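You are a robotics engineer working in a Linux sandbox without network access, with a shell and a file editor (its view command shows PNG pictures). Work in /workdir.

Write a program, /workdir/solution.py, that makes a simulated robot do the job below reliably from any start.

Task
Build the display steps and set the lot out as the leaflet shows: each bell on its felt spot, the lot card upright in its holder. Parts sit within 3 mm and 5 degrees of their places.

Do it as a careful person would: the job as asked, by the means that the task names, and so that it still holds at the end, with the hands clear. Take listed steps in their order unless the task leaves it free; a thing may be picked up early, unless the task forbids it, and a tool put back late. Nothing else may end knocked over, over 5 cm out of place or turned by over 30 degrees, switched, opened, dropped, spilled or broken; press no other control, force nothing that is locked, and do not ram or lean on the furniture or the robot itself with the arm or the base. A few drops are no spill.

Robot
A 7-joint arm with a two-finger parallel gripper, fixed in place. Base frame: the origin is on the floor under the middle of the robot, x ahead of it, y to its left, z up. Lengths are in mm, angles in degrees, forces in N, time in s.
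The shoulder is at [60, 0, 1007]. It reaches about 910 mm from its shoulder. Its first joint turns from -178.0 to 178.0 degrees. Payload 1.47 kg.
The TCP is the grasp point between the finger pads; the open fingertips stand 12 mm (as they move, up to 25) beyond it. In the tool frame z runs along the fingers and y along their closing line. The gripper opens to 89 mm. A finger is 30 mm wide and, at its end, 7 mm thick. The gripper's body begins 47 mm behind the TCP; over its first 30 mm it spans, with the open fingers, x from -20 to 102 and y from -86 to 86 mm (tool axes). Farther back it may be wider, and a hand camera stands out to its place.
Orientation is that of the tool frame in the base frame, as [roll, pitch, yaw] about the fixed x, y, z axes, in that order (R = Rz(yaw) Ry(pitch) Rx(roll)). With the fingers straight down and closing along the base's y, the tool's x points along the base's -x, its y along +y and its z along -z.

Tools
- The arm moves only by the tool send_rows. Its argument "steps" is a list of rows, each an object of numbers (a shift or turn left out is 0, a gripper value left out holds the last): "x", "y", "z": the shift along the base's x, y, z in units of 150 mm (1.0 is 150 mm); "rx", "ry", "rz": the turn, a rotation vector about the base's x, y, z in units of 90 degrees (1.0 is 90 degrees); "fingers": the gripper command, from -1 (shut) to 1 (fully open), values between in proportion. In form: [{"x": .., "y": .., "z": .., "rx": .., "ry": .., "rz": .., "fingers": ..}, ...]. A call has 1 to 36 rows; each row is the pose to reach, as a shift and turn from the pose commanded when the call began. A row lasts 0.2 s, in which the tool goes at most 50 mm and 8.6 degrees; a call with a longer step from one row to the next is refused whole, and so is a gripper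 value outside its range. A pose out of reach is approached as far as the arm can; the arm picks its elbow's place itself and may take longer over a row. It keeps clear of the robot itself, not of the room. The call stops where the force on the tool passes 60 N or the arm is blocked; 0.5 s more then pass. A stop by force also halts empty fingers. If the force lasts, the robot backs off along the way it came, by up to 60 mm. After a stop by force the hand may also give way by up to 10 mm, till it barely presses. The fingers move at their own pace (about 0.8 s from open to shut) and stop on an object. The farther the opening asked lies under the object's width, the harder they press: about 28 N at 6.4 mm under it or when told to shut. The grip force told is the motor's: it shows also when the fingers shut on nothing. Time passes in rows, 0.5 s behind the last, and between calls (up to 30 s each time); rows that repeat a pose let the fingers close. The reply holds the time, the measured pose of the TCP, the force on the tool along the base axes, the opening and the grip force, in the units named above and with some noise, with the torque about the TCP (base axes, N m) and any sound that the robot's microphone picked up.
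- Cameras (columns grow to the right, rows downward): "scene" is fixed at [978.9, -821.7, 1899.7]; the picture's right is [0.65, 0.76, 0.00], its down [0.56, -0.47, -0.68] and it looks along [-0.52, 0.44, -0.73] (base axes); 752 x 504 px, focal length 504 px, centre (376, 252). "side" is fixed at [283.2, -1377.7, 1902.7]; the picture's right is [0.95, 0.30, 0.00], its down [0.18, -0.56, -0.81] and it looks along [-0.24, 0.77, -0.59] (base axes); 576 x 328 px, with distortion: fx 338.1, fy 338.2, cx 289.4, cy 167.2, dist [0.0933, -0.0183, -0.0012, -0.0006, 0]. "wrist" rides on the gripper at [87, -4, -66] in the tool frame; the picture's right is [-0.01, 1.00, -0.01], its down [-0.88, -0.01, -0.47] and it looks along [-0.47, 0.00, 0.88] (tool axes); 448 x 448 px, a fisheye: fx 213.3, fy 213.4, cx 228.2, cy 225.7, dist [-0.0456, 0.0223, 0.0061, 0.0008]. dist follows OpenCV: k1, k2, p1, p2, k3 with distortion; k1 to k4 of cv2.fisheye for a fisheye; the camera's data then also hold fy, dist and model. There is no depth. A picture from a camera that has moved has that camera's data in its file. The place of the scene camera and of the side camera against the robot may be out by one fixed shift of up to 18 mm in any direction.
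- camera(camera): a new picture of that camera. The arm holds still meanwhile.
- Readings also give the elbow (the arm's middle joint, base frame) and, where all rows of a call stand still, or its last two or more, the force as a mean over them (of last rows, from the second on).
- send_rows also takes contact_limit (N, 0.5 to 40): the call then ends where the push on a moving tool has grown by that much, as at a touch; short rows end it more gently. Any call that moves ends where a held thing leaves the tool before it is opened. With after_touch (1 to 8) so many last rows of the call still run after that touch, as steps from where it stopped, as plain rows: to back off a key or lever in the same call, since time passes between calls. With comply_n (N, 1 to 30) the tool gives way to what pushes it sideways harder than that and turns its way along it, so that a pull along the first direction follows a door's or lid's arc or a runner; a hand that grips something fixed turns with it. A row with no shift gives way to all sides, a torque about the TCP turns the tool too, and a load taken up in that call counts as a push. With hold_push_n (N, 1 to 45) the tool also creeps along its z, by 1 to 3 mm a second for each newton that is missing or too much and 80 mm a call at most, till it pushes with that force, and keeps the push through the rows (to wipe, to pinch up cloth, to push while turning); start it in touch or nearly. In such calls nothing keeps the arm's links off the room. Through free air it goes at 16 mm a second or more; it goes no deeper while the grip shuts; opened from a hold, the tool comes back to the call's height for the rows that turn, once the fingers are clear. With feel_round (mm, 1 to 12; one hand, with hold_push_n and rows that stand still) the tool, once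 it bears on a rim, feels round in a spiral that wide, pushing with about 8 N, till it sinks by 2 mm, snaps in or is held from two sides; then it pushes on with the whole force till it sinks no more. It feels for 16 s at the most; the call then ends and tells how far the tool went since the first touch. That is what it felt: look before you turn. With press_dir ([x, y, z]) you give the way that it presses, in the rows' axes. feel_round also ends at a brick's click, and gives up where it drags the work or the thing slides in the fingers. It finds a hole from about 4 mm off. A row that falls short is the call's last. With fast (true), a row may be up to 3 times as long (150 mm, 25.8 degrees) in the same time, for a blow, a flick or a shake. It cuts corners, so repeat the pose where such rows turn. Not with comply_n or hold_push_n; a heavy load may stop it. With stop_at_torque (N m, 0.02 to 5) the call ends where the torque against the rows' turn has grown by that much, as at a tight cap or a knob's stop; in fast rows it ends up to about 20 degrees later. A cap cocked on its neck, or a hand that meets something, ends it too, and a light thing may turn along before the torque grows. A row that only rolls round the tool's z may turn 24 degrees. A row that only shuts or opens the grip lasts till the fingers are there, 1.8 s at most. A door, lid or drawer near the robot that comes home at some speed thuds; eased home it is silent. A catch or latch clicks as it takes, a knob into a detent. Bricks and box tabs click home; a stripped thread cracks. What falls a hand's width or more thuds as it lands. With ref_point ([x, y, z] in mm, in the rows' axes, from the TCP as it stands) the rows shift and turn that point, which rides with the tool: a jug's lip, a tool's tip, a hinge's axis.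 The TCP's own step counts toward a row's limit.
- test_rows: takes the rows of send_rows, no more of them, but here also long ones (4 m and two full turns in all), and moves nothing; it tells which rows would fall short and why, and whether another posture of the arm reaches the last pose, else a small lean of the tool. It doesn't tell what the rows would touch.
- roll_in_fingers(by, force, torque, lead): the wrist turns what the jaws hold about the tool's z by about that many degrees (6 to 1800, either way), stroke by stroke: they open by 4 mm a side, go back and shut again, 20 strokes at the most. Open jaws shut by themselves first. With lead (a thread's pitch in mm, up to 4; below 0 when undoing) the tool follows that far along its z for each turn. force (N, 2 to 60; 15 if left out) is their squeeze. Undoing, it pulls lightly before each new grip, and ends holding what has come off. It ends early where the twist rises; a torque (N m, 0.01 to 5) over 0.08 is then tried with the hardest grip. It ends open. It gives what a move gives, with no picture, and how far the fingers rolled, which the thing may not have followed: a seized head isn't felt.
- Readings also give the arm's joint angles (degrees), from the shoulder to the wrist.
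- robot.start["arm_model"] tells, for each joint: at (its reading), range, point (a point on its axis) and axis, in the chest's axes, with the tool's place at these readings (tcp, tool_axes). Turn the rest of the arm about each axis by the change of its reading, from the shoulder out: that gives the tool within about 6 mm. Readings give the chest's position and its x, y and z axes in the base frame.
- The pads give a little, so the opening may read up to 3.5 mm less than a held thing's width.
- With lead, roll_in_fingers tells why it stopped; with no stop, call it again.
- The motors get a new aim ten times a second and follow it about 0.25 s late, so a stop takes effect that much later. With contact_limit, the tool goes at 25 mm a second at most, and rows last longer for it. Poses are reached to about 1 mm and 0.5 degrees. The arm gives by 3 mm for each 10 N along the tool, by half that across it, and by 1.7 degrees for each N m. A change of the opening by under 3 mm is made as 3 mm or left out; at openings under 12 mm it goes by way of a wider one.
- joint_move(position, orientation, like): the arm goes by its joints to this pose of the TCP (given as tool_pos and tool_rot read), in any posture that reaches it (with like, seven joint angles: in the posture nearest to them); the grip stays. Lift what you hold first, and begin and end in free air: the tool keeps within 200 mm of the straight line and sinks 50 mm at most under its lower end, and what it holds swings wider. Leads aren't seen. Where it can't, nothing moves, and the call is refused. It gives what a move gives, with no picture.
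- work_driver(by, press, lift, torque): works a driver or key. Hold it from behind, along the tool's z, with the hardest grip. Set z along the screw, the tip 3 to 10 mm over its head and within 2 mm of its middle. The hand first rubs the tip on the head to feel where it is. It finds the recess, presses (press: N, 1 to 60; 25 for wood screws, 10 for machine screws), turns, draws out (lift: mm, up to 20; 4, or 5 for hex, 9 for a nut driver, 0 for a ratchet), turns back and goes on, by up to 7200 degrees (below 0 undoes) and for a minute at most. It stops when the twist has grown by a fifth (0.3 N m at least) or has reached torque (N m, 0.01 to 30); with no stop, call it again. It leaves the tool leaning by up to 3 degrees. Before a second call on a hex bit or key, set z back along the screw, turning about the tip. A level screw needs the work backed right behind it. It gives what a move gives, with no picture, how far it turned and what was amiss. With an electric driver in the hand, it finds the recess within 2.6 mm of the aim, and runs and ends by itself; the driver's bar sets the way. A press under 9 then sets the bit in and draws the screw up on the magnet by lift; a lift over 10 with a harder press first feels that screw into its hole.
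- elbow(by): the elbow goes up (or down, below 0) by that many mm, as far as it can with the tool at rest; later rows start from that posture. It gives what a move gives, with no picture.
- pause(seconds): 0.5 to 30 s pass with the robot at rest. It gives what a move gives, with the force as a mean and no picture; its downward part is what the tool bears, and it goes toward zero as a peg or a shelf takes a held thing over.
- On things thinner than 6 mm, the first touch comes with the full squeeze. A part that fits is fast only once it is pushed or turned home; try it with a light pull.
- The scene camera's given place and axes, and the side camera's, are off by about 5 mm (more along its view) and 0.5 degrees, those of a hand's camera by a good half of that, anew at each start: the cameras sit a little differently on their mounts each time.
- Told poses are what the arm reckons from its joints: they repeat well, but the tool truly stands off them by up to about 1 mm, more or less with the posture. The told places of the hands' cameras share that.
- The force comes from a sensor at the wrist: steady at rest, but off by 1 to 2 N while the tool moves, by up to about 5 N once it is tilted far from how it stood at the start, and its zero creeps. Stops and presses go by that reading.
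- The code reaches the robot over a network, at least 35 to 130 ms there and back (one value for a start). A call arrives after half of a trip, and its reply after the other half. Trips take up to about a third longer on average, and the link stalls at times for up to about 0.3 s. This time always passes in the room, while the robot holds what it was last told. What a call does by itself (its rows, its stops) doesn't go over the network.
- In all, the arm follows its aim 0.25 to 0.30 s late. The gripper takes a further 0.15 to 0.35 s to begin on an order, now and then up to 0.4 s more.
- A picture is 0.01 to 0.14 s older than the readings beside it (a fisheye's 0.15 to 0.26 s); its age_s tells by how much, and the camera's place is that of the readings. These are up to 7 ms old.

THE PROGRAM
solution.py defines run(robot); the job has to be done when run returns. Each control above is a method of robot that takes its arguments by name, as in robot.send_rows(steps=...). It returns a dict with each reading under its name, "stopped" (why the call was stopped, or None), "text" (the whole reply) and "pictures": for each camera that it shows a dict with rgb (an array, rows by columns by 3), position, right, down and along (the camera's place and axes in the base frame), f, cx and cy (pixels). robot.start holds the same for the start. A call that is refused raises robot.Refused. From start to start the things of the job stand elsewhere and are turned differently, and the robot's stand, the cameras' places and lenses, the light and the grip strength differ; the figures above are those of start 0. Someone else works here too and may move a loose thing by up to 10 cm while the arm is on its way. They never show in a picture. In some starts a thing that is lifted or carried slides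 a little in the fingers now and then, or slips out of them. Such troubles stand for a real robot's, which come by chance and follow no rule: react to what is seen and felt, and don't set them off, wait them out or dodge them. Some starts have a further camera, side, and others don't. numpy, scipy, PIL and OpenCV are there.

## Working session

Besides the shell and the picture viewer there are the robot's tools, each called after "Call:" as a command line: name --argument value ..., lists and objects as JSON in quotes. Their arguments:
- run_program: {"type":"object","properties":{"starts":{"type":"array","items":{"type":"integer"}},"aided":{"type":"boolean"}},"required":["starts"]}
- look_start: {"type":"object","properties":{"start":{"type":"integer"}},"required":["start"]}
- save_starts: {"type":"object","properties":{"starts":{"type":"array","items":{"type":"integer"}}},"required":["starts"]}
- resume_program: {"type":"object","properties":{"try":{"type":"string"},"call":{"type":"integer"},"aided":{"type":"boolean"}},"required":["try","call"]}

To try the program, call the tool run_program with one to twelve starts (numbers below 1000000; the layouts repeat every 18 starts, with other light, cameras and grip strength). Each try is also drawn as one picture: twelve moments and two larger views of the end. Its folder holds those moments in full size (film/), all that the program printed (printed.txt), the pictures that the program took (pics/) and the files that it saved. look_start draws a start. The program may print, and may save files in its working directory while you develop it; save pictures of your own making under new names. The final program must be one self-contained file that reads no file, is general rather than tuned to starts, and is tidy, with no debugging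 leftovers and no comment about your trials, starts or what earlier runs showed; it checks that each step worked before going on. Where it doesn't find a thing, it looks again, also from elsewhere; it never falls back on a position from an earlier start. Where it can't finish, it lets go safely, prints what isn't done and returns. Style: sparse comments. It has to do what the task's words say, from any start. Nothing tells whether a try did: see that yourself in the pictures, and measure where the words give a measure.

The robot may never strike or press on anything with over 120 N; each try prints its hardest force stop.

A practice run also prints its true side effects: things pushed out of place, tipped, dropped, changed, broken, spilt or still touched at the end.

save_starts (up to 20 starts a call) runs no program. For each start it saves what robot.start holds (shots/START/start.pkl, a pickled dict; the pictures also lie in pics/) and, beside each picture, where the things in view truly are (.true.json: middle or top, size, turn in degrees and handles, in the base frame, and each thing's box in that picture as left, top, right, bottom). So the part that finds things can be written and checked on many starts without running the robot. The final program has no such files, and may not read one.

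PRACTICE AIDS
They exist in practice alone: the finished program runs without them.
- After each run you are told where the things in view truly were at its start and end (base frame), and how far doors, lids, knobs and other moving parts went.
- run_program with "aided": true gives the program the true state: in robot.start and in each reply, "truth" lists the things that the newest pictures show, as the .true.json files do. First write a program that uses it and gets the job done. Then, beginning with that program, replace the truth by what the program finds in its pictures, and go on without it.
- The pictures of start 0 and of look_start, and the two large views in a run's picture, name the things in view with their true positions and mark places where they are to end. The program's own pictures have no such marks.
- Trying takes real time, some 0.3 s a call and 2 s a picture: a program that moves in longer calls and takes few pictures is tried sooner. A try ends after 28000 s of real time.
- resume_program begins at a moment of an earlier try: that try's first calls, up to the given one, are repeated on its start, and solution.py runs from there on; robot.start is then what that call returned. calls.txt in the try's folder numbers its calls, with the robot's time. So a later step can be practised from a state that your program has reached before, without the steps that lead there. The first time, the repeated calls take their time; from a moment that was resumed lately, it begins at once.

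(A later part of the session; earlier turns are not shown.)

```bash
cd /workdir && ls && wc -l src/* dev/*.py && cd dev && python3 rep.py 10; grep -n -i card ../runs/010_start10/log.txt | head -50
```

```text
__pycache__
build.sh
dev
out
pics
runs
shots
solution.py
src
start0
    82 src/10_base.py
   135 src/20_arm.py
   248 src/30_models.py
   162 src/40_vision.py
   134 src/50_search.py
    88 src/55_colours.py
    45 src/60_grasps.py
   189 src/70_eyes.py
   278 src/80_job.py
    12 src/90_run.py
    55 dev/base0.py
    77 dev/common.py
    47 dev/d.py
    81 dev/debug.py
    78 dev/refine.py
    17 dev/rep.py
     9 dev/sub.py
    10 dev/t1.py
    27 dev/t10.py
    35 dev/t11.py
    17 dev/t12.py
    19 dev/t13.py
    23 dev/t14.py
    11 dev/t15.py
    17 dev/t16.py
    33 dev/t2.py
    36 dev/t3.py
    22 dev/t4.py
     8 dev/t5.py
    20 dev/t6.py
    17 dev/t7.py
    22 dev/t8.py
    35 dev/t9.py
  2089 total
10 FAIL br8 en2s en1s kn2 ca18s | worst 2.9 card False | low 0.48 v177 card 
     c620 sits3 card False 0.79 [ 1. 2.7 -0. ] 
     c715 sits1 card False 0.73 [-6. -1.9 -0. ] 
     c731 sits3 card False 0.40 [0. 0. 0.] 
     c740 the card is not where it was 
     c772 the card is not where it was 
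     c798 the card is not where it was 
     c838 the fingers missed the card 
     c878 Stopped because the card was not found. Not done: card.
220: 759.2 c574 spot v128 card card 0.76 [456. 320. 751.]
221: 765.8 c578   confirm v129 card True 0.77 [ 1.11 -0.12 -0.  ] -0.08
222: 768.5 c581   confirm v130 card True 0.80 [ 0.01 -0.1  -0.01] -0.40
223: 774.6 c586 pick card w 0.05 lean 0 side 0 [ 0.9  0.2 -0.3]
225: 782.2 c592   held v132 card 0.87 [-0.   0.2 -0.3] [-0. -0. -0.] w 2.00 lag [-0.56  1.34] 
227: 789.1 c596   held v133 card 0.89 [-0.   0.3 -0.5] [-0.  -0.  -0.1] w 2.00 lag [ 0.13 -0.2 ] 
228: 793.2 c598 touch card [ 0.4 -0.3  5.3] 
230: 794.3 c600   held v134 card 0.92 [ 0.   0.2 -0.1] [-0.  0. -0.] w 2.00 lag [0.2 0. ] 
232: 799.5 c604   confirm v135 card True 0.66 [ 0.81 -0.87 -0.  ] 2.08
233: 799.5 c604 sits1 card True 0.66 [-0.6  1.  -0. ]
259: 818.1 c620   confirm v138 card True 0.79 [-0.44 -2.86 -0.  ] -3.00
260: 818.1 c620 sits3 card False 0.79 [ 1.   2.7 -0. ]
261: 829.0 c626   confirm v139 card True 0.76 [ 1.69 -2.55  0.  ] -0.91
262: 831.7 c629   confirm v140 card True 0.58 [0.08 0.03 0.  ] 0.80
263: 837.3 c634 pick card w 0.55 lean 25 side 0 [-0.1  5.   0.7]
265: 843.8 c640   held v142 card 0.55 [-0.   0.1 -3.1] [ 0.  0. -0.] w 2.00 lag [0.75 0.54] SLID
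267: 849.7 c644   held v143 card 0.71 [ 0.  -0.  -2.9] [ 0.  0. -0.] w 2.00 lag [0.12 0.04] SLID
268: 853.0 c646 touch card [ 0.1  0.5 13.5] 
270: 855.2 c649   held v144 card 0.72 [-0.  -0.9 -7.8] [ 0.  -3.   0.2] w 2.00 lag [-0.07 -0.65] SLID
271: 858.8 c651 touch card [-0.3 -0.5 10.2] 
272: 862.8 c654 touch card [ 0.2  0.1 10. ] 
273: 866.7 c657 touch card [ 0.3 -0.1  9.9] 
275: 868.9 c660   held v145 card 0.70 [ 0.1 -0.7 -2.2] [-0.   3.   0.1] w 2.00 lag [-0.46  0.24] SLID
276: 872.2 c662 touch card [ 0.3  0.2 15. ] 
277: 875.8 c665 touch card [-0.4 -0.1 15.1] 
278: 879.4 c668 touch card [ 0.5  0.2 15.2] 
280: 881.6 c671   held v146 card 0.66 [ 0.  -0.3 -6.3] [-0.  3.  0.] w 2.00 lag [-0.43 -0.09] SLID
281: 885.2 c673 touch card [-0.7 -0.4 10.9] 
282: 889.7 c676 touch card [-0.7 -0.1 10.9] 
283: 893.7 c679 touch card [ 0.2  0.2 10.7] 
285: 895.9 c682   held v147 card 0.77 [-0.  -1.4 -7.8] [ 0.  -3.   0.3] w 2.00 lag [-0.09 -0.13] SLID
286: 899.7 c684 touch card [-0.1  0.2  9.9] 
287: 903.7 c687 touch card [ 1.4 -0.2  9.7] 
288: 907.8 c690 touch card [-1.4  0.4  9.6] 
290: 910.1 c693   held v148 card 0.70 [-0.9 -3.  -7.3] [ 0.  -3.   0.6] w 2.00 lag [ 0.19 -0.97] SLID
291: 913.8 c695 touch card [ 0.8 -1.   9.9] 
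292: 917.9 c698 touch card [-1.   0.9  9.5] 
293: 922.2 c701 touch card [ 0.1 -0.5  9.6] 
295: 924.3 c704   held v149 card 0.51 [-0.8 -2.6 -7.2] [ 0.  -3.   0.5] w 2.00 lag [-0.09 -0.02] SLID
296: 928.3 c706 touch card [-0.1  0.3  9.6] 
297: 932.7 c709 touch card [ 1.1 -0.3  9.3] 
299: 933.8 c711   held v150 card 0.64 [-0.7 -2.4 -6.2] [ 0.  -3.   0.4] w 2.00 lag [0.2 0. ] SLID
301: 939.0 c715   confirm v151 card True 0.73 [ 5.49  3.02 -0.  ] -0.32
302: 939.0 c715 sits1 card False 0.73 [-6.  -1.9 -0. ]
304: 957.8 c731   confirm v154 card False 0.40 [0. 0. 0.] 0.00
305: 957.8 c731 sits3 card False 0.40 [0. 0. 0.]
306: 966.1 c737   confirm v155 card True 0.67 [ 5.83  2.53 -0.  ] 1.14
307: 969.0 c740   confirm v156 card False 0.46 [0. 0. 0.] 0.00
308: 969.0 c740 PRINT Trying again: the card is not where it was
309: 989.9 c758 spot v159 card
```

```bash
cd /workdir && cat src/10_base.py src/20_arm.py src/30_models.py
```

```text
"""Builds the display steps and sets out the bells and the lot card as the leaflet shows."""
import itertools

import cv2
import numpy as np
from scipy import ndimage
from scipy.optimize import linear_sum_assignment
from scipy.spatial.transform import Rotation

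X, Y, Z = np.eye(3)


class Trouble(Exception):
    """A step did not work out."""


class Missing(Trouble):
    """A part is nowhere to be seen."""


# ---------------------------------------------------------------- geometry

def unit(v):
    return v / (np.linalg.norm(v, axis=-1, keepdims=True) + 1e-12)


def wrap(angle):
    return (angle + 180) % 360 - 180


def azimuth(v):
    return float(np.degrees(np.arctan2(v[1], v[0])))


def heading(angle):
    return np.array([np.cos(np.radians(angle)), np.sin(np.radians(angle)), 0])


def turn(vector):
    return Rotation.from_rotvec(vector, degrees=True).as_matrix()


def turn_of(matrix):
    return Rotation.from_matrix(matrix).as_rotvec(degrees=True)


def angle_between(a, b):
    return float(np.degrees(np.arccos(np.clip(unit(a) @ unit(b), -1, 1))))


def downward(camera_side, lean=0):
    """Fingers down with the camera toward an azimuth; lean swings the fingertips that way."""
    return turn(Z * camera_side) @ np.diag([1.0, -1, -1]) @ turn(Y * lean)


class Pose:
    def __init__(self, p=(0, 0, 0), R=None):
        self.p = np.array(p, float)
        self.R = np.eye(3) if R is None else np.array(R, float)

    def __matmul__(self, other):
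        return Pose(self(other.p), self.R @ other.R)

    def __call__(self, points):
        return np.asarray(points, float) @ self.R.T + self.p

    def __add__(self, shift):
        return Pose(self.p + shift, self.R)

    @property
    def inv(self):
        return Pose(-self.p @ self.R, self.R.T)

    @property
    def yaw(self):
        return azimuth(self.R[:, 0])

    @property
    def tilt(self):
        return angle_between(self.R[:, 2], Z)


# ---------------------------------------------------------------- arm

OPEN = 89.0


def fingertip(width):
    """How far the fingertips stand beyond the TCP at an opening; they swing on 55 mm links."""
    return np.sqrt(55 ** 2 - (width / 2 - 9) ** 2) - 30.3


class Kinematics:
    def __init__(self, start):
        model = start["arm_model"]
        chest = np.array(start["chest position"])
        self.zero = np.array(model["at"])
        self.limits = np.array(model["range"])
        self.points = np.array(model["point"]) + chest
        self.axes = unit(np.array(model["axis"]))
        self.tool = Pose(model["tcp"] + chest, turn(turn_of(np.array(model["tool_axes"]).T)))
        self.shoulder = self.points[0]

    def forward(self, joints):
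        link, points, axes = Pose(), [], []
        for point, axis, R in zip(self.points, self.axes, turn(self.axes * (joints - self.zero)[:, None])):
            points.append(link(point))
            axes.append(link.R @ axis)
            link = link @ Pose(point - R @ point, R)
        return link @ self.tool, np.array(points), np.array(axes)

    def bearing(self, point):
        return azimuth(point - self.shoulder)

    def solve(self, pose, joints):
        """Joint angles for a pose near the given ones, or None."""
        ease = np.array([1, 1, 0.3, 1, 0.3, 1, 1])
        for _ in range(16):
            tool, points, axes = self.forward(joints)
            error = np.r_[(pose.p - tool.p) / 300, np.radians(turn_of(pose.R @ tool.R.T))]
            if np.abs(error).max() < 1e-3:
                inside = np.all(np.abs(joints - self.limits.mean(1)) < np.ptp(self.limits, axis=1) / 2 - 10)
                return joints if inside and joints[3] > 36 else None
            jacobian = np.vstack([np.cross(axes, tool.p - points).T / 300, axes.T]) * ease
            step = ease * (jacobian.T @ np.linalg.solve(jacobian @ jacobian.T + 1e-4 * np.eye(6), error))
            joints = joints + np.degrees(step) * min(1, 0.4 / np.abs(step).max())
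        return None

    def posture(self, *poses):
        """Elbow-up joint angles for the first pose that lead on through the others, or None."""
        bearing = self.bearing(poses[0].p)
        roll = wrap(bearing - azimuth(poses[0].R[:, 1]) - 90)
        for swing in (0, 40, -40):
            path = [np.array([bearing - swing / 2, 25, swing, 100, 0, 55, roll])]
            while len(path) <= len(poses) and path[-1] is not None:
                path.append(self.solve(poses[len(path) - 1], path[-1]))
            if path[-1] is not None:
                return path[1]
        return None

    def within_reach(self, pose):
        """The pose, shifted toward the middle of the arm's range as far as need be."""
        middle = self.shoulder + heading(self.bearing(pose.p)) * 480
        way = unit((middle - pose.p) * [1, 1, 0])
        for shift in range(0, 400, 12):
            if self.posture(pose + way * shift) is not None:
                return pose + way * shift
        raise Trouble("a pose is out of reach")


class Arm:
    def __init__(self, robot):
        self.robot = robot
        self.kin = Kinematics(robot.start)
        self.read(robot.start)
        self.aim = self.pose

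    def read(self, reply):
        self.reply = reply
        self.pose = Pose(reply["tool_pos"], Rotation.from_euler("xyz", reply["tool_rot"], degrees=True).as_matrix())
        self.width = reply["grip_width"]
        self.joints = np.array(reply["joint angles"])

    def call(self, control, **arguments):
        try:
            self.read(getattr(self.robot, control)(**arguments))
        except self.robot.Refused as refusal:
            raise Trouble(f"a move was refused ({refusal})") from refusal

    @property
    def lag(self):
        """How far the tool stands aside of its aim."""
        return (self.pose.p - self.aim.p) * [1, 1, 0]

    def send(self, poses, **options):
        """Runs through poses, one a row. False if a touch or the arm's reach ended it early."""
        for first in range(0, len(poses), 36):
            batch = poses[first:first + 36]
            rows = [np.r_[(p.p - self.aim.p) / 150, turn_of(p.R @ self.aim.R.T) / 90] for p in batch]
            steps = [dict(zip(("x", "y", "z", "rx", "ry", "rz"), row.tolist())) for row in rows]
            self.call("send_rows", steps=steps, **options)
            if self.reply["stopped"] or "out of reach" in self.reply["text"]:
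                self.aim = self.pose
                if self.reply["stopped"] and not options:
                    raise Trouble("the arm was stopped on its way")
                return False
            self.aim = batch[-1]
        return True

    def move(self, *goals, step=30.0, **options):
        """Goes in straight lines, by step mm a row."""
        poses, last = [], self.aim
        for goal in goals:
            shift, spin = goal.p - last.p, turn_of(goal.R @ last.R.T)
            count = int(max(np.linalg.norm(shift) / step, np.linalg.norm(spin) / 7) + 0.999)
            poses += [Pose(last.p + shift * k, turn(spin * k) @ last.R) for k in np.arange(1, count + 1) / count]
            last = goal
        return self.send(poses, **options)

    def swing(self, goal, *then):
        """Goes by the joints through free air, into a posture that also serves the poses to come."""
        joints = self.kin.posture(goal, *then)
        if joints is None:
            raise Trouble("a pose is out of reach")
        angles = Rotation.from_matrix(goal.R).as_euler("xyz", degrees=True)
        self.call("joint_move", position=goal.p.tolist(), orientation=angles.tolist(), like=joints.tolist())
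        self.aim = self.pose if self.reply["stopped"] else goal
        if self.reply["stopped"]:
            raise Trouble("the arm was stopped on its way")

    def grip(self, width):
        self.call("send_rows", steps=[{"fingers": float(np.clip(2 * width / OPEN - 1, -1, 1))}])

    def rest(self):
        self.call("pause", seconds=0.5)


# ---------------------------------------------------------------- the kit
# Proportions of the parts in mm; their common scale is measured from the board.
# Board: origin on its top, card holder toward -y. Other parts: origin under their middle.

BOARD = dict(half_x=112, half_y=108, thick=16, mortise_y=(-36, 74), mortise=(6.3, 15.3),
             holder_y=-91.2, holder=(46, 9, 10), slot=(36, 1.7))
SPAN = 84  # from the middle to a cheek
TENON = 12
CHEEK_X = 6  # half of its thickness
CHEEK_Y = 22  # the cheek's middle on the board
RISERS = (-84, -28, 28)
STEPS = (40, 74, 108)
DOWELS = (-56, 0, 56)
DOWEL = (2.7, 10)  # radius, height
NOTCH = (68.5, 75.5, 83)  # for the brace: from y, to y, floor
BRACE = (100, 3, 48.5)
SLOT = 6.8
TREAD = (100, 26, 9)
HOLE = 3.9
FELT = (52, 21.7, 0.4)  # spacing, radius, thickness
CARD = (34.7, 1, 52)
BELLS = dict(  # outlines as (height, radius)
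    knob=((0, 16.6), (3, 15.4), (10, 13.4), (18, 12.3), (24, 9.7), (27, 4.6), (31, 5.4), (34, 6.2), (40, 6.4), (44, 3)),
    enamel=((0, 16.8), (4, 16.2), (16, 14.4), (24, 12.7), (30, 5.5), (31, 4.9), (55, 5.7), (60, 5.2), (63, 2.5)),
    tall=((0, 19.6), (2, 18.5), (6, 17.1), (14, 14.2), (24, 12.9), (30, 11.1), (34, 7), (36, 4.6), (42, 4.7), (55, 6.1),
          (68, 6.2), (75, 5.4), (80, 5.1), (84, 3.6)))
# Leaflet: origin at the middle of its plan, x to the right, y up the sheet.
SHEET = (-310, 110, -45, 252)
PLAN = 0.319  # the plan's scale


def box_edges(lo, hi, bottom=False):
    """Edges as (end, end, one face, other face); a face is its normal times its width."""
    lo, hi = np.array(lo, float), np.array(hi, float)
    size, edges = hi - lo, []
    for axis in range(3):
        i, j = (axis + 1) % 3, (axis + 2) % 3
        for si, sj in itertools.product((-1, 1), repeat=2):
            a = lo.copy()
            a[i], a[j] = (lo, hi)[si > 0][i], (lo, hi)[sj > 0][j]
            b = a.copy()
            b[axis] = hi[axis]
            if bottom or b[2] > lo[2]:
                edges.append((a, b, np.eye(3)[i] * si * size[j], np.eye(3)[j] * sj * size[i]))
    return edges


def outline(corners):
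    corners = np.array(corners, float)
    return [(a, b, Z * 99, Z * 99) for a, b in zip(corners, np.roll(corners, -1, 0))]


def rectangle(x, y, z, half_x, half_y):
    return outline([(x + i * half_x, y + j * half_y, z) for i, j in ((-1, -1), (1, -1), (1, 1), (-1, 1))])


def circle(x, y, z, radius, count):
    radius /= np.cos(np.pi / count)
    return outline([(x, y, z) + radius * heading(360 * k / count) for k in range(count)])


def plate_edges(profile, along, across, half):
    """Edges of an upright plate with an anticlockwise (along, z) profile."""
    points = [along * a + Z * z for a, z in profile]
    sides = [b - a for a, b in zip(points, points[1:] + points[:1])]
    faces = [along * (d @ Z) - Z * (d @ along) for d in sides]
    edges = []
    for k, (a, d) in enumerate(zip(points, sides)):
        edges.append((a - across * half, a + across * half, faces[k - 1], faces[k]))
        for side in (across, -across):
            edges.append((a + side * half, a + d + side * half, side * 40, unit(faces[k]) * 2 * half))
    return edges


class Shape:
    """Points along a part's edges, boxes that fill it, and the feet of its dowels."""

    def __init__(self, edges, boxes, scale, spacing=3.0, dowels=()):
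        rows = []
        for a, b, first, second in edges:
            length = np.linalg.norm(b - a)
            count = max(int(length / spacing), 1 if first @ second > 0 else 8)
            for k in (np.arange(count) + 0.5) / count - 0.5:
                rows.append(((a + b) / 2 + unit(b - a) * k * (length - 1.2), unit(b - a), first, second))
        self.points, self.tangents, *self.faces = np.array(rows).transpose(1, 0, 2)
        self.points = self.points * scale
        self.boxes = np.array(boxes, float) * scale
        self.dowels, self.scale = np.array(dowels) * scale, scale

    def seen_from(self, eye, focal):
        """Points and tangents of the edges that face the eye and do not merge with a neighbour."""
        sight = eye - self.points
        widths = np.array([(face * sight).sum(1) for face in self.faces]) * focal / (sight ** 2).sum(1)
        keep = (widths.max(0) > 0) & ((widths.min(0) <= 0) | (widths.min(0) > 3))
        points, tangents = [self.points[keep]], [self.tangents[keep]]
        radius, height = np.array(DOWEL) * self.scale
        for foot in self.dowels:
            if np.linalg.norm(eye - foot) < focal * radius / 2.5:
                side = azimuth(eye - foot)
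                for angle, level in [(a, k) for a in (-90, 90) for k in (0.2, 0.4, 0.6, 0.8)]:
                    points.append([foot + heading(side + angle) * radius + Z * height * level])
                    tangents.append([Z])
                for angle in range(-60, 61, 20):
                    out = heading(side + angle) * radius
                    points.append([foot + out, foot - out + Z * height])
                    tangents.append([heading(side + angle + 90)] * 2)
        return np.vstack(points), np.vstack(tangents)

    def level_edges(self):
        keep = (np.abs(self.tangents[:, 2]) < 0.1) & (np.maximum(self.faces[0][:, 2], self.faces[1][:, 2]) > 0)
        return self.points[keep], self.tangents[keep]

    def hides(self, eye, points):
        return blocked(eye, points, self.boxes + [[0.3], [-0.3]])


class Bell:
    """A body of revolution; its edges are its outline as seen from the eye."""

    def __init__(self, kind, scale):
        self.kind = kind
        self.heights, self.radii = np.array(BELLS[kind], float).T * scale
        self.shoulder = self.heights[self.radii > 8 * scale].max()
        sizes = (0.8 * self.radii[0], 8), (0.6 * self.radii[0], self.shoulder), (5, self.heights[-1])
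        self.boxes = np.array([((-r, -r, 0), (r, r, z)) for r, z in sizes])
        self.points = np.array([heading(a) * r + Z * z for z, r in zip(self.heights, self.radii) for a in range(0, 360, 30)])

    def seen_from(self, eye, focal):
        z, r = np.r_[0, self.heights, self.heights[-1]], np.r_[0, self.radii, 0]
        dz, dr = np.diff(z), np.diff(r)
        outward = np.array([heading(a) for a in np.arange(0, 360, 7.5)])
        facing = dz[:, None] * (outward @ eye - r[:-1, None]) > (dr * (eye[2] - z[:-1]))[:, None]
        convex = dr[:-1] * dz[1:] > dz[:-1] * dr[1:]
        ring, spoke = np.nonzero((facing[:-1] != facing[1:]) & convex[:, None])
        keep = (self.radii[ring] > 9) | (spoke % 2 == 0)
        ring, spoke = ring[keep], spoke[keep]
        points = [outward[spoke] * self.radii[ring, None] + Z * self.heights[ring, None]]
        tangents = [np.cross(Z, outward[spoke])]
        height = np.arange(1.1, z[-1], 2.5)
        part = np.searchsorted(z, height) - 1
        radius, flare = np.interp(height, z, r), dr[part] / dz[part]
        cosine = (radius + flare * (eye[2] - height)) / (np.hypot(*eye[:2]) + 1e-9)
        height, radius, flare, cosine = (a[np.abs(cosine) < 1, None] for a in (height, radius, flare, cosine))
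        for side in (-90, 90):
            out = cosine * heading(azimuth(eye)) + np.sqrt(1 - cosine ** 2) * heading(azimuth(eye) + side)
            points.append(out * radius + Z * height)
            tangents.append(unit(np.cross(out - Z * flare, eye - points[-1])))
        return np.vstack(points), np.vstack(tangents)

    def level_edges(self):
        top = self.heights[-1]
        rings = [(z, np.interp(z, self.heights, self.radii)) for z in (1, 12, 20, *np.arange(top - 4, 0.6 * top, -8))]
        marks = [(heading(a) * r + Z * z, heading(a + 90)) for z, r in rings for a in range(0, 360, 6 if z < 5 else 15)]
        return np.array(marks).transpose(1, 0, 2)

    def hides(self, eye, points):
        probes = points[:, None] + unit(eye - points)[:, None] * np.arange(4, 90, 4.0)[:, None]
        radius = np.interp(probes[..., 2], self.heights, self.radii, left=0, right=0)
        return (np.hypot(probes[..., 0], probes[..., 1]) < radius - 0.3).any(1)


def blocked(eye, points, boxes):
    """Which sight lines from the eye to the points cross one of the boxes."""
    cuts = (boxes[None] - eye) / (points - eye + 1e-9)[:, None, None]
    enter, leave = cuts.min(2).max(2), cuts.max(2).min(2)
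    return ((enter < leave) & (enter < 1) & (leave > 0)).any(1)


def board_shape(scale):
    b = BOARD
    hx, hy, hz = b["holder"]
    boxes = [((-b["half_x"], -b["half_y"], -b["thick"]), (b["half_x"], b["half_y"], 0)),
             ((-hx, b["holder_y"] - hy, 0), (hx, b["holder_y"] + hy, hz))]
    edges = box_edges(*boxes[0]) + box_edges(*boxes[1]) + rectangle(0, b["holder_y"], hz, *b["slot"])
    for x, y in itertools.product((-SPAN, SPAN), b["mortise_y"]):
        edges += rectangle(x, y, 0, *b["mortise"]) * 2
    return Shape(edges, boxes, scale)


def cheek_shape(scale):
    (y0, y1, y2), (z0, z1, z2), (n0, n1, floor) = RISERS, STEPS, NOTCH
    tenons = [(y - CHEEK_Y + dy, z) for y in BOARD["mortise_y"] for dy, z in ((-15, TENON), (-15, 0), (15, 0), (15, TENON))]
    profile = [(y0, TENON), *tenons, (-y0, TENON), (-y0, z2), (n1, z2), (n1, floor), (n0, floor), (n0, z2),
               (y2, z2), (y2, z1), (y1, z1), (y1, z0), (y0, z0)]
    blocks = [(y0, -y0, TENON, z0), (y1, -y0, TENON, z1), (y2, -y0, TENON, floor), (y2, n0, z1, z2), (n1, -y0, z1, z2)]
    boxes = [((-CHEEK_X, a, c), (CHEEK_X, b, d)) for a, b, c, d in blocks]
    boxes += [((-2, y - 2, z), (2, y + 2, z + DOWEL[1])) for y, z in zip(DOWELS, STEPS)]
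    return Shape(plate_edges(profile, Y, X, CHEEK_X), boxes, scale, dowels=[(0, y, z) for y, z in zip(DOWELS, STEPS)])


def brace_shape(scale):
    x, y, z = BRACE
    inner, outer = SPAN - SLOT, SPAN + SLOT
    right = [(inner, 0), (inner, z / 2), (outer, z / 2), (outer, 0), (x, 0), (x, z)]
    profile = right + [(-a, b) for a, b in right[::-1]]
    boxes = [((a, -y, c), (b, y, z)) for a, b, c in ((-inner, inner, 0), (-x, x, z / 2), (-x, -outer, 0), (outer, x, 0))]
    return Shape(plate_edges(profile, X, Y, y), boxes, scale, spacing=5.0)


def tread_shape(scale):
    x, y, z = TREAD
    box = ((-x, -y, 0), (x, y, z))
    edges = box_edges(*box)
    for k in (-1, 0, 1):
        edges += circle(k * FELT[0], 0, z + FELT[2], FELT[1], 40)
    for k in (-1, 1):
        edges += circle(k * SPAN, 0, z, HOLE, 12)
    return Shape(edges, [box], scale)


def card_shape(scale):
    x, y, z = CARD
    box = ((-x, -y, 0), (x, y, z))
    return Shape(box_edges(*box), [box], scale)


def leaflet_shape(plan_only=False):
    x0, x1, y0, y1 = SHEET
    edges = rectangle(0, 0, 0, BOARD["half_x"] * PLAN, BOARD["half_y"] * PLAN) * 3
    if not plan_only:
        edges += rectangle((x0 + x1) / 2, (y0 + y1) / 2, 0, (x1 - x0) / 2, (y1 - y0) / 2)
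    return Shape(edges, [((x0, y0, -3), (x1, y1, 0))], 1.0, spacing=4.0)


def shape_of(kind, scale):
    if kind in BELLS:
        return Bell(kind, scale)
    return dict(board=board_shape, cheek=cheek_shape, brace=brace_shape, tread=tread_shape, card=card_shape)[kind](scale)


class Thing:
    """A thing in the room; its riders are the parts set on it."""

    def __init__(self, name, shape, pose, support=0.0):
        self.name, self.shape, self.pose, self.support = name, shape, pose, support
        self.kind = name.split()[-1]
        self.riders = []

    @property
    def points(self):
        return self.pose(self.shape.points)

    def move_to(self, pose):
        for rider in self.riders:
            rider.pose = pose @ self.pose.inv @ rider.pose
        self.pose = pose
```

```bash
cd /workdir && cat src/40_vision.py src/50_search.py
```

```text
# ---------------------------------------------------------------- pictures

def sample(image, pixels):
    flat = pixels.reshape(-1, 2).astype(np.float32)
    padded = np.pad(flat, ((0, -len(flat) % 512 + 512), (0, 0))).reshape(-1, 512, 2)
    values = cv2.remap(image, padded, None, cv2.INTER_LINEAR)
    return values.reshape(len(padded) * 512, -1)[:len(flat)].reshape(pixels.shape[:-1] + image.shape[2:])


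class View:
    """A picture of the hand camera. mount holds the correction of its told place."""

    def __init__(self, picture, tool, width, mount):
        self.rgb = picture["rgb"].astype(np.float32)
        self.smooth = cv2.GaussianBlur(self.rgb, (0, 0), 0.7)
        axes = np.c_[picture["right"], picture["down"], picture["along"]]
        self.told = Pose(picture["position"], turn(turn_of(axes)))
        self.focal = np.array([picture["f"], picture["fy"]])
        self.centre = np.array([picture["cx"], picture["cy"]])
        self.lens = np.r_[picture["dist"][::-1], 1]
        self.tool, self.width, self.mount = tool, width, mount

    @property
    def pose(self):
        return self.told @ self.mount

    def project(self, points):
        local = self.pose.inv(points)
        radius = np.hypot(local[..., 0], local[..., 1]) + 1e-9
        angle = np.arctan2(radius, local[..., 2])
        return local[..., :2] * (angle * np.polyval(self.lens, angle ** 2) / radius)[..., None] * self.focal + self.centre

    def rays(self, pixels):
        flat = (np.asarray(pixels, float) - self.centre) / self.focal
        bent = angle = np.linalg.norm(flat, axis=-1, keepdims=True)
        for _ in range(10):
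            angle = bent / np.polyval(self.lens, angle ** 2)
        return np.concatenate([unit(flat) * np.sin(angle), np.cos(angle)], -1) @ self.pose.R.T

    def shows(self, points):
        """Which points lie in the picture and are not behind the gripper."""
        flat = points.reshape(-1, 3)
        size = np.array(self.rgb.shape[1::-1])
        pixels = self.project(flat)
        inside = np.linalg.norm(pixels - self.centre, axis=1) < 0.5 * size[0] - 4
        inside &= np.all(np.abs(pixels - size / 2) < size / 2 - 6, axis=1)
        eye, local = self.tool.inv(self.pose.p), self.tool.inv(flat[inside])
        half, tip = self.width / 2, fingertip(self.width)
        hand = [((-60, -90, -120), (28, 90, -45.5))]
        for inner, outer, begin, end in ((-1, 12, 36, -1.5), (3, 18, 90, 12), (3, 44, 90, 36)):
            for y0, y1 in ((half + inner, half + outer), (-half - outer, -half - inner)):
                hand.append(((-17, y0, tip - begin), (17, y1, tip - end)))
        inside[inside] = ~blocked(eye, local, np.array(hand, float))
        return inside.reshape(points.shape[:-1])


def visible_edges(view, thing, others):
    eye, edges = view.pose.p, []
    for part in [thing] + thing.riders:
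        local_eye = part.pose.inv(eye)
        points, tangents = part.shape.seen_from(local_eye, view.focal[0])
        keep = ~part.shape.hides(local_eye, points)
        points, tangents = part.pose(points[keep]), tangents[keep] @ part.pose.R.T
        keep = view.shows(points) & ~covered(eye, points, [t for t in others if t is not part])
        edges.append(np.array([points[keep], tangents[keep]]))
    return np.concatenate(edges, 1)


def covered(eye, points, things):
    hidden = np.zeros(len(points), bool)
    for thing in things:
        back = thing.pose.inv
        hidden |= blocked(back(eye), back(points), thing.shape.boxes + [[-1, -1, 0], [1, 1, -1]])
    return hidden


def measure_edges(view, points, tangents, reach):
    """For each edge point: the offset in px to the picture's edge, its strength, and px per mm of a shift."""
    pixels = view.project(points)
    jacobian = np.stack([view.project(points + axis * 0.1) - pixels for axis in (X, Y, Z)], -1) / 0.1
    along = unit((jacobian * tangents[:, None]).sum(-1))
    normal = along[:, ::-1] * [1, -1]
    offsets = np.arange(-reach - 1, reach + 1.01, 0.5)
    line = pixels[:, None] + normal[:, None] * offsets[:, None]
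    profile = sum(sample(view.smooth, line + along[:, None] * k) for k in (-1.3, 0, 1.3)) / 3
    change = (profile[:, 2:] - profile[:, :-2]) / (profile.mean(1, keepdims=True) + 25)
    grey = change.mean(-1)
    slope = np.sqrt(grey ** 2 + 2 * ((change - grey[..., None]) ** 2).sum(-1))
    before, here, after = slope[:, :-2], slope[:, 1:-1], slope[:, 2:]
    offsets = offsets[2:-2]
    merit = (here >= before) * (here > after) * here / (here + 0.1) * np.exp(-(offsets / reach) ** 2)
    pick = np.arange(len(points)), merit.argmax(1)
    fine = 0.25 * (before[pick] - after[pick]) / np.minimum(before[pick] - 2 * here[pick] + after[pick], -1e-9)
    strength = (merit[pick] > 0) * here[pick] ** 2 / (here[pick] ** 2 + 0.04 ** 2)
    return offsets[pick[1]] + np.clip(fine, -0.5, 0.5), strength, (jacobian * normal[:, :, None]).sum(1)


FLAT = (30, 30, 0, 0, 0, 20)  # freedom of a fit: mm along and degrees about the base's x, y, z
LEVEL = (30, 30, 10, 0, 0, 20)
UPRIGHT = (30, 30, 0, 0, 0, 0)
FREE = (30, 30, 30, 20, 20, 20)


def robust_step(jacobian, offsets, strength, tolerance, spread, gone):
    """Least squares that shrugs off stray edges; spread holds the parameters near where they began."""
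    hold = np.diag(1 / (np.asarray(spread, float) ** 2 + 1e-10))
    step = np.zeros(jacobian.shape[1])
    for width in (2, 1.4, 1, 1):
        weight = strength / (1 + ((offsets - jacobian @ step) / (tolerance * width)) ** 2) ** 2
        step = np.linalg.solve(jacobian.T @ (jacobian * weight[:, None]) + hold, jacobian.T @ (weight * offsets) - hold @ gone)
    return step


def fit(thing, views, freedom, others=(), reaches=(6, 4, 3, 2, 2), frame=None):
    """Moves a thing onto its edges in the views, as freely as allowed along and about the frame's axes."""
    frame, gone = frame or Pose(thing.pose.p), np.zeros(6)
    for reach in reaches:
        rows = []
        for view in views:
            points, tangents = visible_edges(view, thing, others)
            offsets, strength, gain = measure_edges(view, points, tangents, reach)
            rows.append(np.c_[gain @ frame.R, np.radians(np.cross(points - frame.p, gain)) @ frame.R, offsets, strength])
        rows = np.vstack(rows)
        step = robust_step(rows[:, :6], rows[:, 6], rows[:, 7], reach / 2.5, freedom, gone)
        gone += step
        thing.move_to(frame @ Pose(step[:3], turn(step[3:])) @ frame.inv @ thing.pose)
    return support(thing, views, others)


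def support(thing, views, others=()):
    """The share of a thing's visible edges that the views confirm."""
    found, expected = 0, 0
    for view in views:
        offsets, strength, _ = measure_edges(view, *visible_edges(view, thing, others), 3)
        found += (strength * np.exp(-(offsets / 1.2) ** 2)).sum()
        expected += len(offsets)
    return found / max(expected, 20)


def calibrate(board, scale, views, reaches, loose=1.0):
    """Fits the board's pose, the kit's scale and the camera's place on the hand together."""
    mount = views[0].mount
    spread = np.r_[30, 30, 30, 0, 0, 20, 0.1, loose * np.array([3, 3, 5, 0.4, 0.4, 0.4])]
    gone = np.r_[np.zeros(7), mount.p, turn_of(mount.R)]
    for reach in reaches:
        rows = []
        for view in views:
            points, tangents = visible_edges(view, board, ())
            offsets, strength, gain = measure_edges(view, points, tangents, reach)
            arm, eye = points - board.pose.p, view.pose
            rows.append(np.c_[gain, np.radians(np.cross(arm, gain)), (arm * gain).sum(1), -gain @ eye.R,
                              -np.radians(np.cross(points - eye.p, gain)) @ eye.R, offsets, strength])
        rows = np.vstack(rows)
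        step = robust_step(rows[:, :13], rows[:, 13], rows[:, 14], reach / 2.5, spread, gone)
        gone += step
        scale *= 1 + step[6]
        board.pose, board.shape = Pose(board.pose.p + step[:3], turn(step[3:6]) @ board.pose.R), board_shape(scale)
        mount.p, mount.R = mount(step[7:10]), mount.R @ turn(step[10:])
    board.support = support(board, views)
    return scale


# ---------------------------------------------------------------- finding things

def edge_field(image):
    """The direction of edges as a doubled angle; its length tells how clear they are."""
    log = np.log(image + 25)
    grey = log.mean(2, keepdims=True)
    channels = np.concatenate([grey, 1.8 * (log - grey)], 2)
    gy, gx = np.gradient(channels, axis=(0, 1))
    tensor = np.stack([(gx * gx - gy * gy).sum(2), (2 * gx * gy).sum(2), (gx * gx + gy * gy).sum(2)], 2)
    return tensor[..., :2] / (0.5 * tensor[..., 2:] + 0.5 * cv2.dilate(tensor[..., 2], None)[..., None] + 0.03 ** 2)


def shade_field(image):
    """How much brighter or darker than its surroundings each place is."""
    grey = np.log(image.mean(2) + 15)
    return np.tanh(2 * (grey - cv2.GaussianBlur(grey, (0, 0), 14)))[..., None]


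class Map:
    """Views laid on level planes around a place; what truly lies at a plane's height agrees in all of them."""

    def __init__(self, views, centre, half, cell):
        self.views, self.cell = views, cell
        self.corner = np.r_[np.asarray(centre)[:2] - half, 0]
        self.size = int(2 * half / cell / 4) * 4

    def images(self, height):
        steps = (np.arange(self.size // 4) * 4 + 1.5) * self.cell
        points = self.corner + Z * height + X * steps[:, None] + Y * steps[:, None, None]
        for view in self.views:
            seen = cv2.erode(view.shows(points).astype(np.float32), None)
            pixels, seen = (cv2.resize(a, (self.size, self.size)) for a in (view.project(points), seen))
            yield sample(view.smooth, pixels), seen[..., None]

    def field(self, height, kind):
        total, count = 0, 0
        for image, seen in self.images(height):
            total, count = total + kind(image) * seen, count + seen
        return (total / np.maximum(count, min(1.5, len(self.views)))).astype(np.float32)

    def agreement(self, height):
        fields = [edge_field(image) * seen for image, seen in self.images(height)]
        return sum((a * b).mean() for a, b in itertools.combinations(fields, 2))

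    def match(self, base, points, weights, kind, yaws):
        """The best score and yaw at each place, for marks whose weights(yaw) are compared with a field."""
        levels = np.round(points[:, 2] / 3)
        fields = {k: self.field(base + points[levels == k, 2].mean(), kind) for k in set(levels)}
        best, best_yaw = np.full((2, self.size, self.size), -9.0)
        for yaw in yaws:
            cells = np.round(points @ turn(Z * yaw).T / self.cell).astype(int)[:, 1::-1]
            middle, marks, score = np.abs(cells).max(0), weights(yaw) / len(points), 0
            for level, field in fields.items():
                kernel = np.zeros((*(2 * middle + 1), field.shape[2]), np.float32)
                np.add.at(kernel, tuple((cells + middle)[levels == level].T), marks[levels == level])
                for image, part in zip(cv2.split(field), cv2.split(kernel)):
                    score = score + cv2.filter2D(image, -1, part, borderType=cv2.BORDER_CONSTANT)
            best_yaw[score > best] = yaw
            best = np.maximum(best, score)
        return best, best_yaw

    def peaks(self, score, yaws, base, count, apart):
        rows, columns = np.nonzero(score == ndimage.maximum_filter(score, int(2 * apart / self.cell) + 1))
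        order = np.argsort(-score[rows, columns])[:count]
        return [Pose(self.corner + (c * self.cell, r * self.cell, base), turn(Z * yaws[r, c]))
                for r, c in zip(rows[order], columns[order])]

    def candidates(self, shape, base, yaws, count, apart=20):
        """Likely poses of an upright shape, by its level edges."""
        points, tangents = shape.level_edges()

        def weights(yaw):
            doubled = 2 * (np.arctan2(tangents[:, 1], tangents[:, 0]) + np.radians(yaw + 90))
            return np.c_[np.cos(doubled), np.sin(doubled)]

        return self.peaks(*self.match(base, points, weights, edge_field, yaws), base, count, apart)


def find(name, shape, area, base, yaws, count, others):
    """Fitted candidates with their support, the best first."""
    found = []
    for pose in area.candidates(shape, base, yaws, count):
        thing = Thing(name, shape, pose)
        thing.support = fit(thing, area.views, (30, 30, 1, 0, 0, 20), others, (4, 3, 2, 2))
        found.append(thing)
    return sorted(found, key=lambda thing: -thing.support)


def settle(thing, levels, views, others):
    """Puts a thing on the level that it fits best; the first is preferred."""
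    tried = []
    for thing.pose in [Pose((*thing.pose.p[:2], level), thing.pose.R) for level in levels]:
        tried.append((fit(thing, views, FLAT, others, (4, 3, 2, 2)) + 0.06 * (not tried), thing.pose))
    score, thing.pose = max(tried, key=lambda pair: pair[0])
    thing.support += score - tried[0][0]


def work_height(views, centre):
    """The height at which the views agree best."""
    eye = np.mean([view.pose.p[2] for view in views])
    coarse = max(eye - np.geomspace(250, 800, 45), key=lambda z: Map(views, centre, eye - z, (eye - z) / 75).agreement(z))
    return max(coarse + np.arange(-15, 16, 3), key=Map(views, centre, 400, 3).agreement)


def find_board(views):
    """The board and the kit's scale, before anything about the place is known."""
    centre = np.mean([view.pose.p for view in views], 0)
    height, found = work_height(views, centre), []
    for guess in (0.93, 0.99):
        for pose in Map(views, centre, 600, 3.5).candidates(board_shape(guess), height + 4, np.arange(0, 360, 3), 2, 60):
            for quarter in (0, 90, 180, 270):
                board = Thing("board", board_shape(guess), pose @ Pose(R=turn(Z * quarter)))
                found.append((board, calibrate(board, guess, views, (6, 5, 4, 3, 2), loose=0)))
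    return max(found, key=lambda pair: pair[0].support)


def find_leaflet(views, centre, table):
    """Finds the sheet by the two dark pictures on the white of its lowest row."""
    slope = Pose(R=turn(X * 60))
    grid = np.array([(x, y, 0) for x in range(-288, 95, 6) for y in (-26, -13, 0, 13, 26)], float)
    dark = (np.abs(grid[:, 0]) < 34) | ((np.abs(grid[:, 0] + 202) < 22) & (grid[:, 1] < 5))
    light = (np.abs(grid[:, 0]) > 41) & (np.abs(grid[:, 0] + 202) > 42)
    weights = (light * np.where(np.abs(grid[:, 0]) < 70, 2, 0.6) - 2 * dark)[:, None]
    area, base = Map(views, centre, 700, 4), table - slope(Y * SHEET[2])[2]
    scores = area.match(base, slope(grid), lambda yaw: weights, shade_field, azimuth(centre) - np.arange(0, 180, 2))
    found = []
    for pose in area.peaks(*scores, base, 4, 40):
        leaflet = Thing("leaflet", leaflet_shape(), pose @ slope)
        fit(leaflet, views, FLAT, (), (8, 6, 4))
        leaflet.support = fit(leaflet, views, LEVEL, (), (4, 3, 2))
        found.append(leaflet)
    return max(found, key=lambda thing: thing.support)
```

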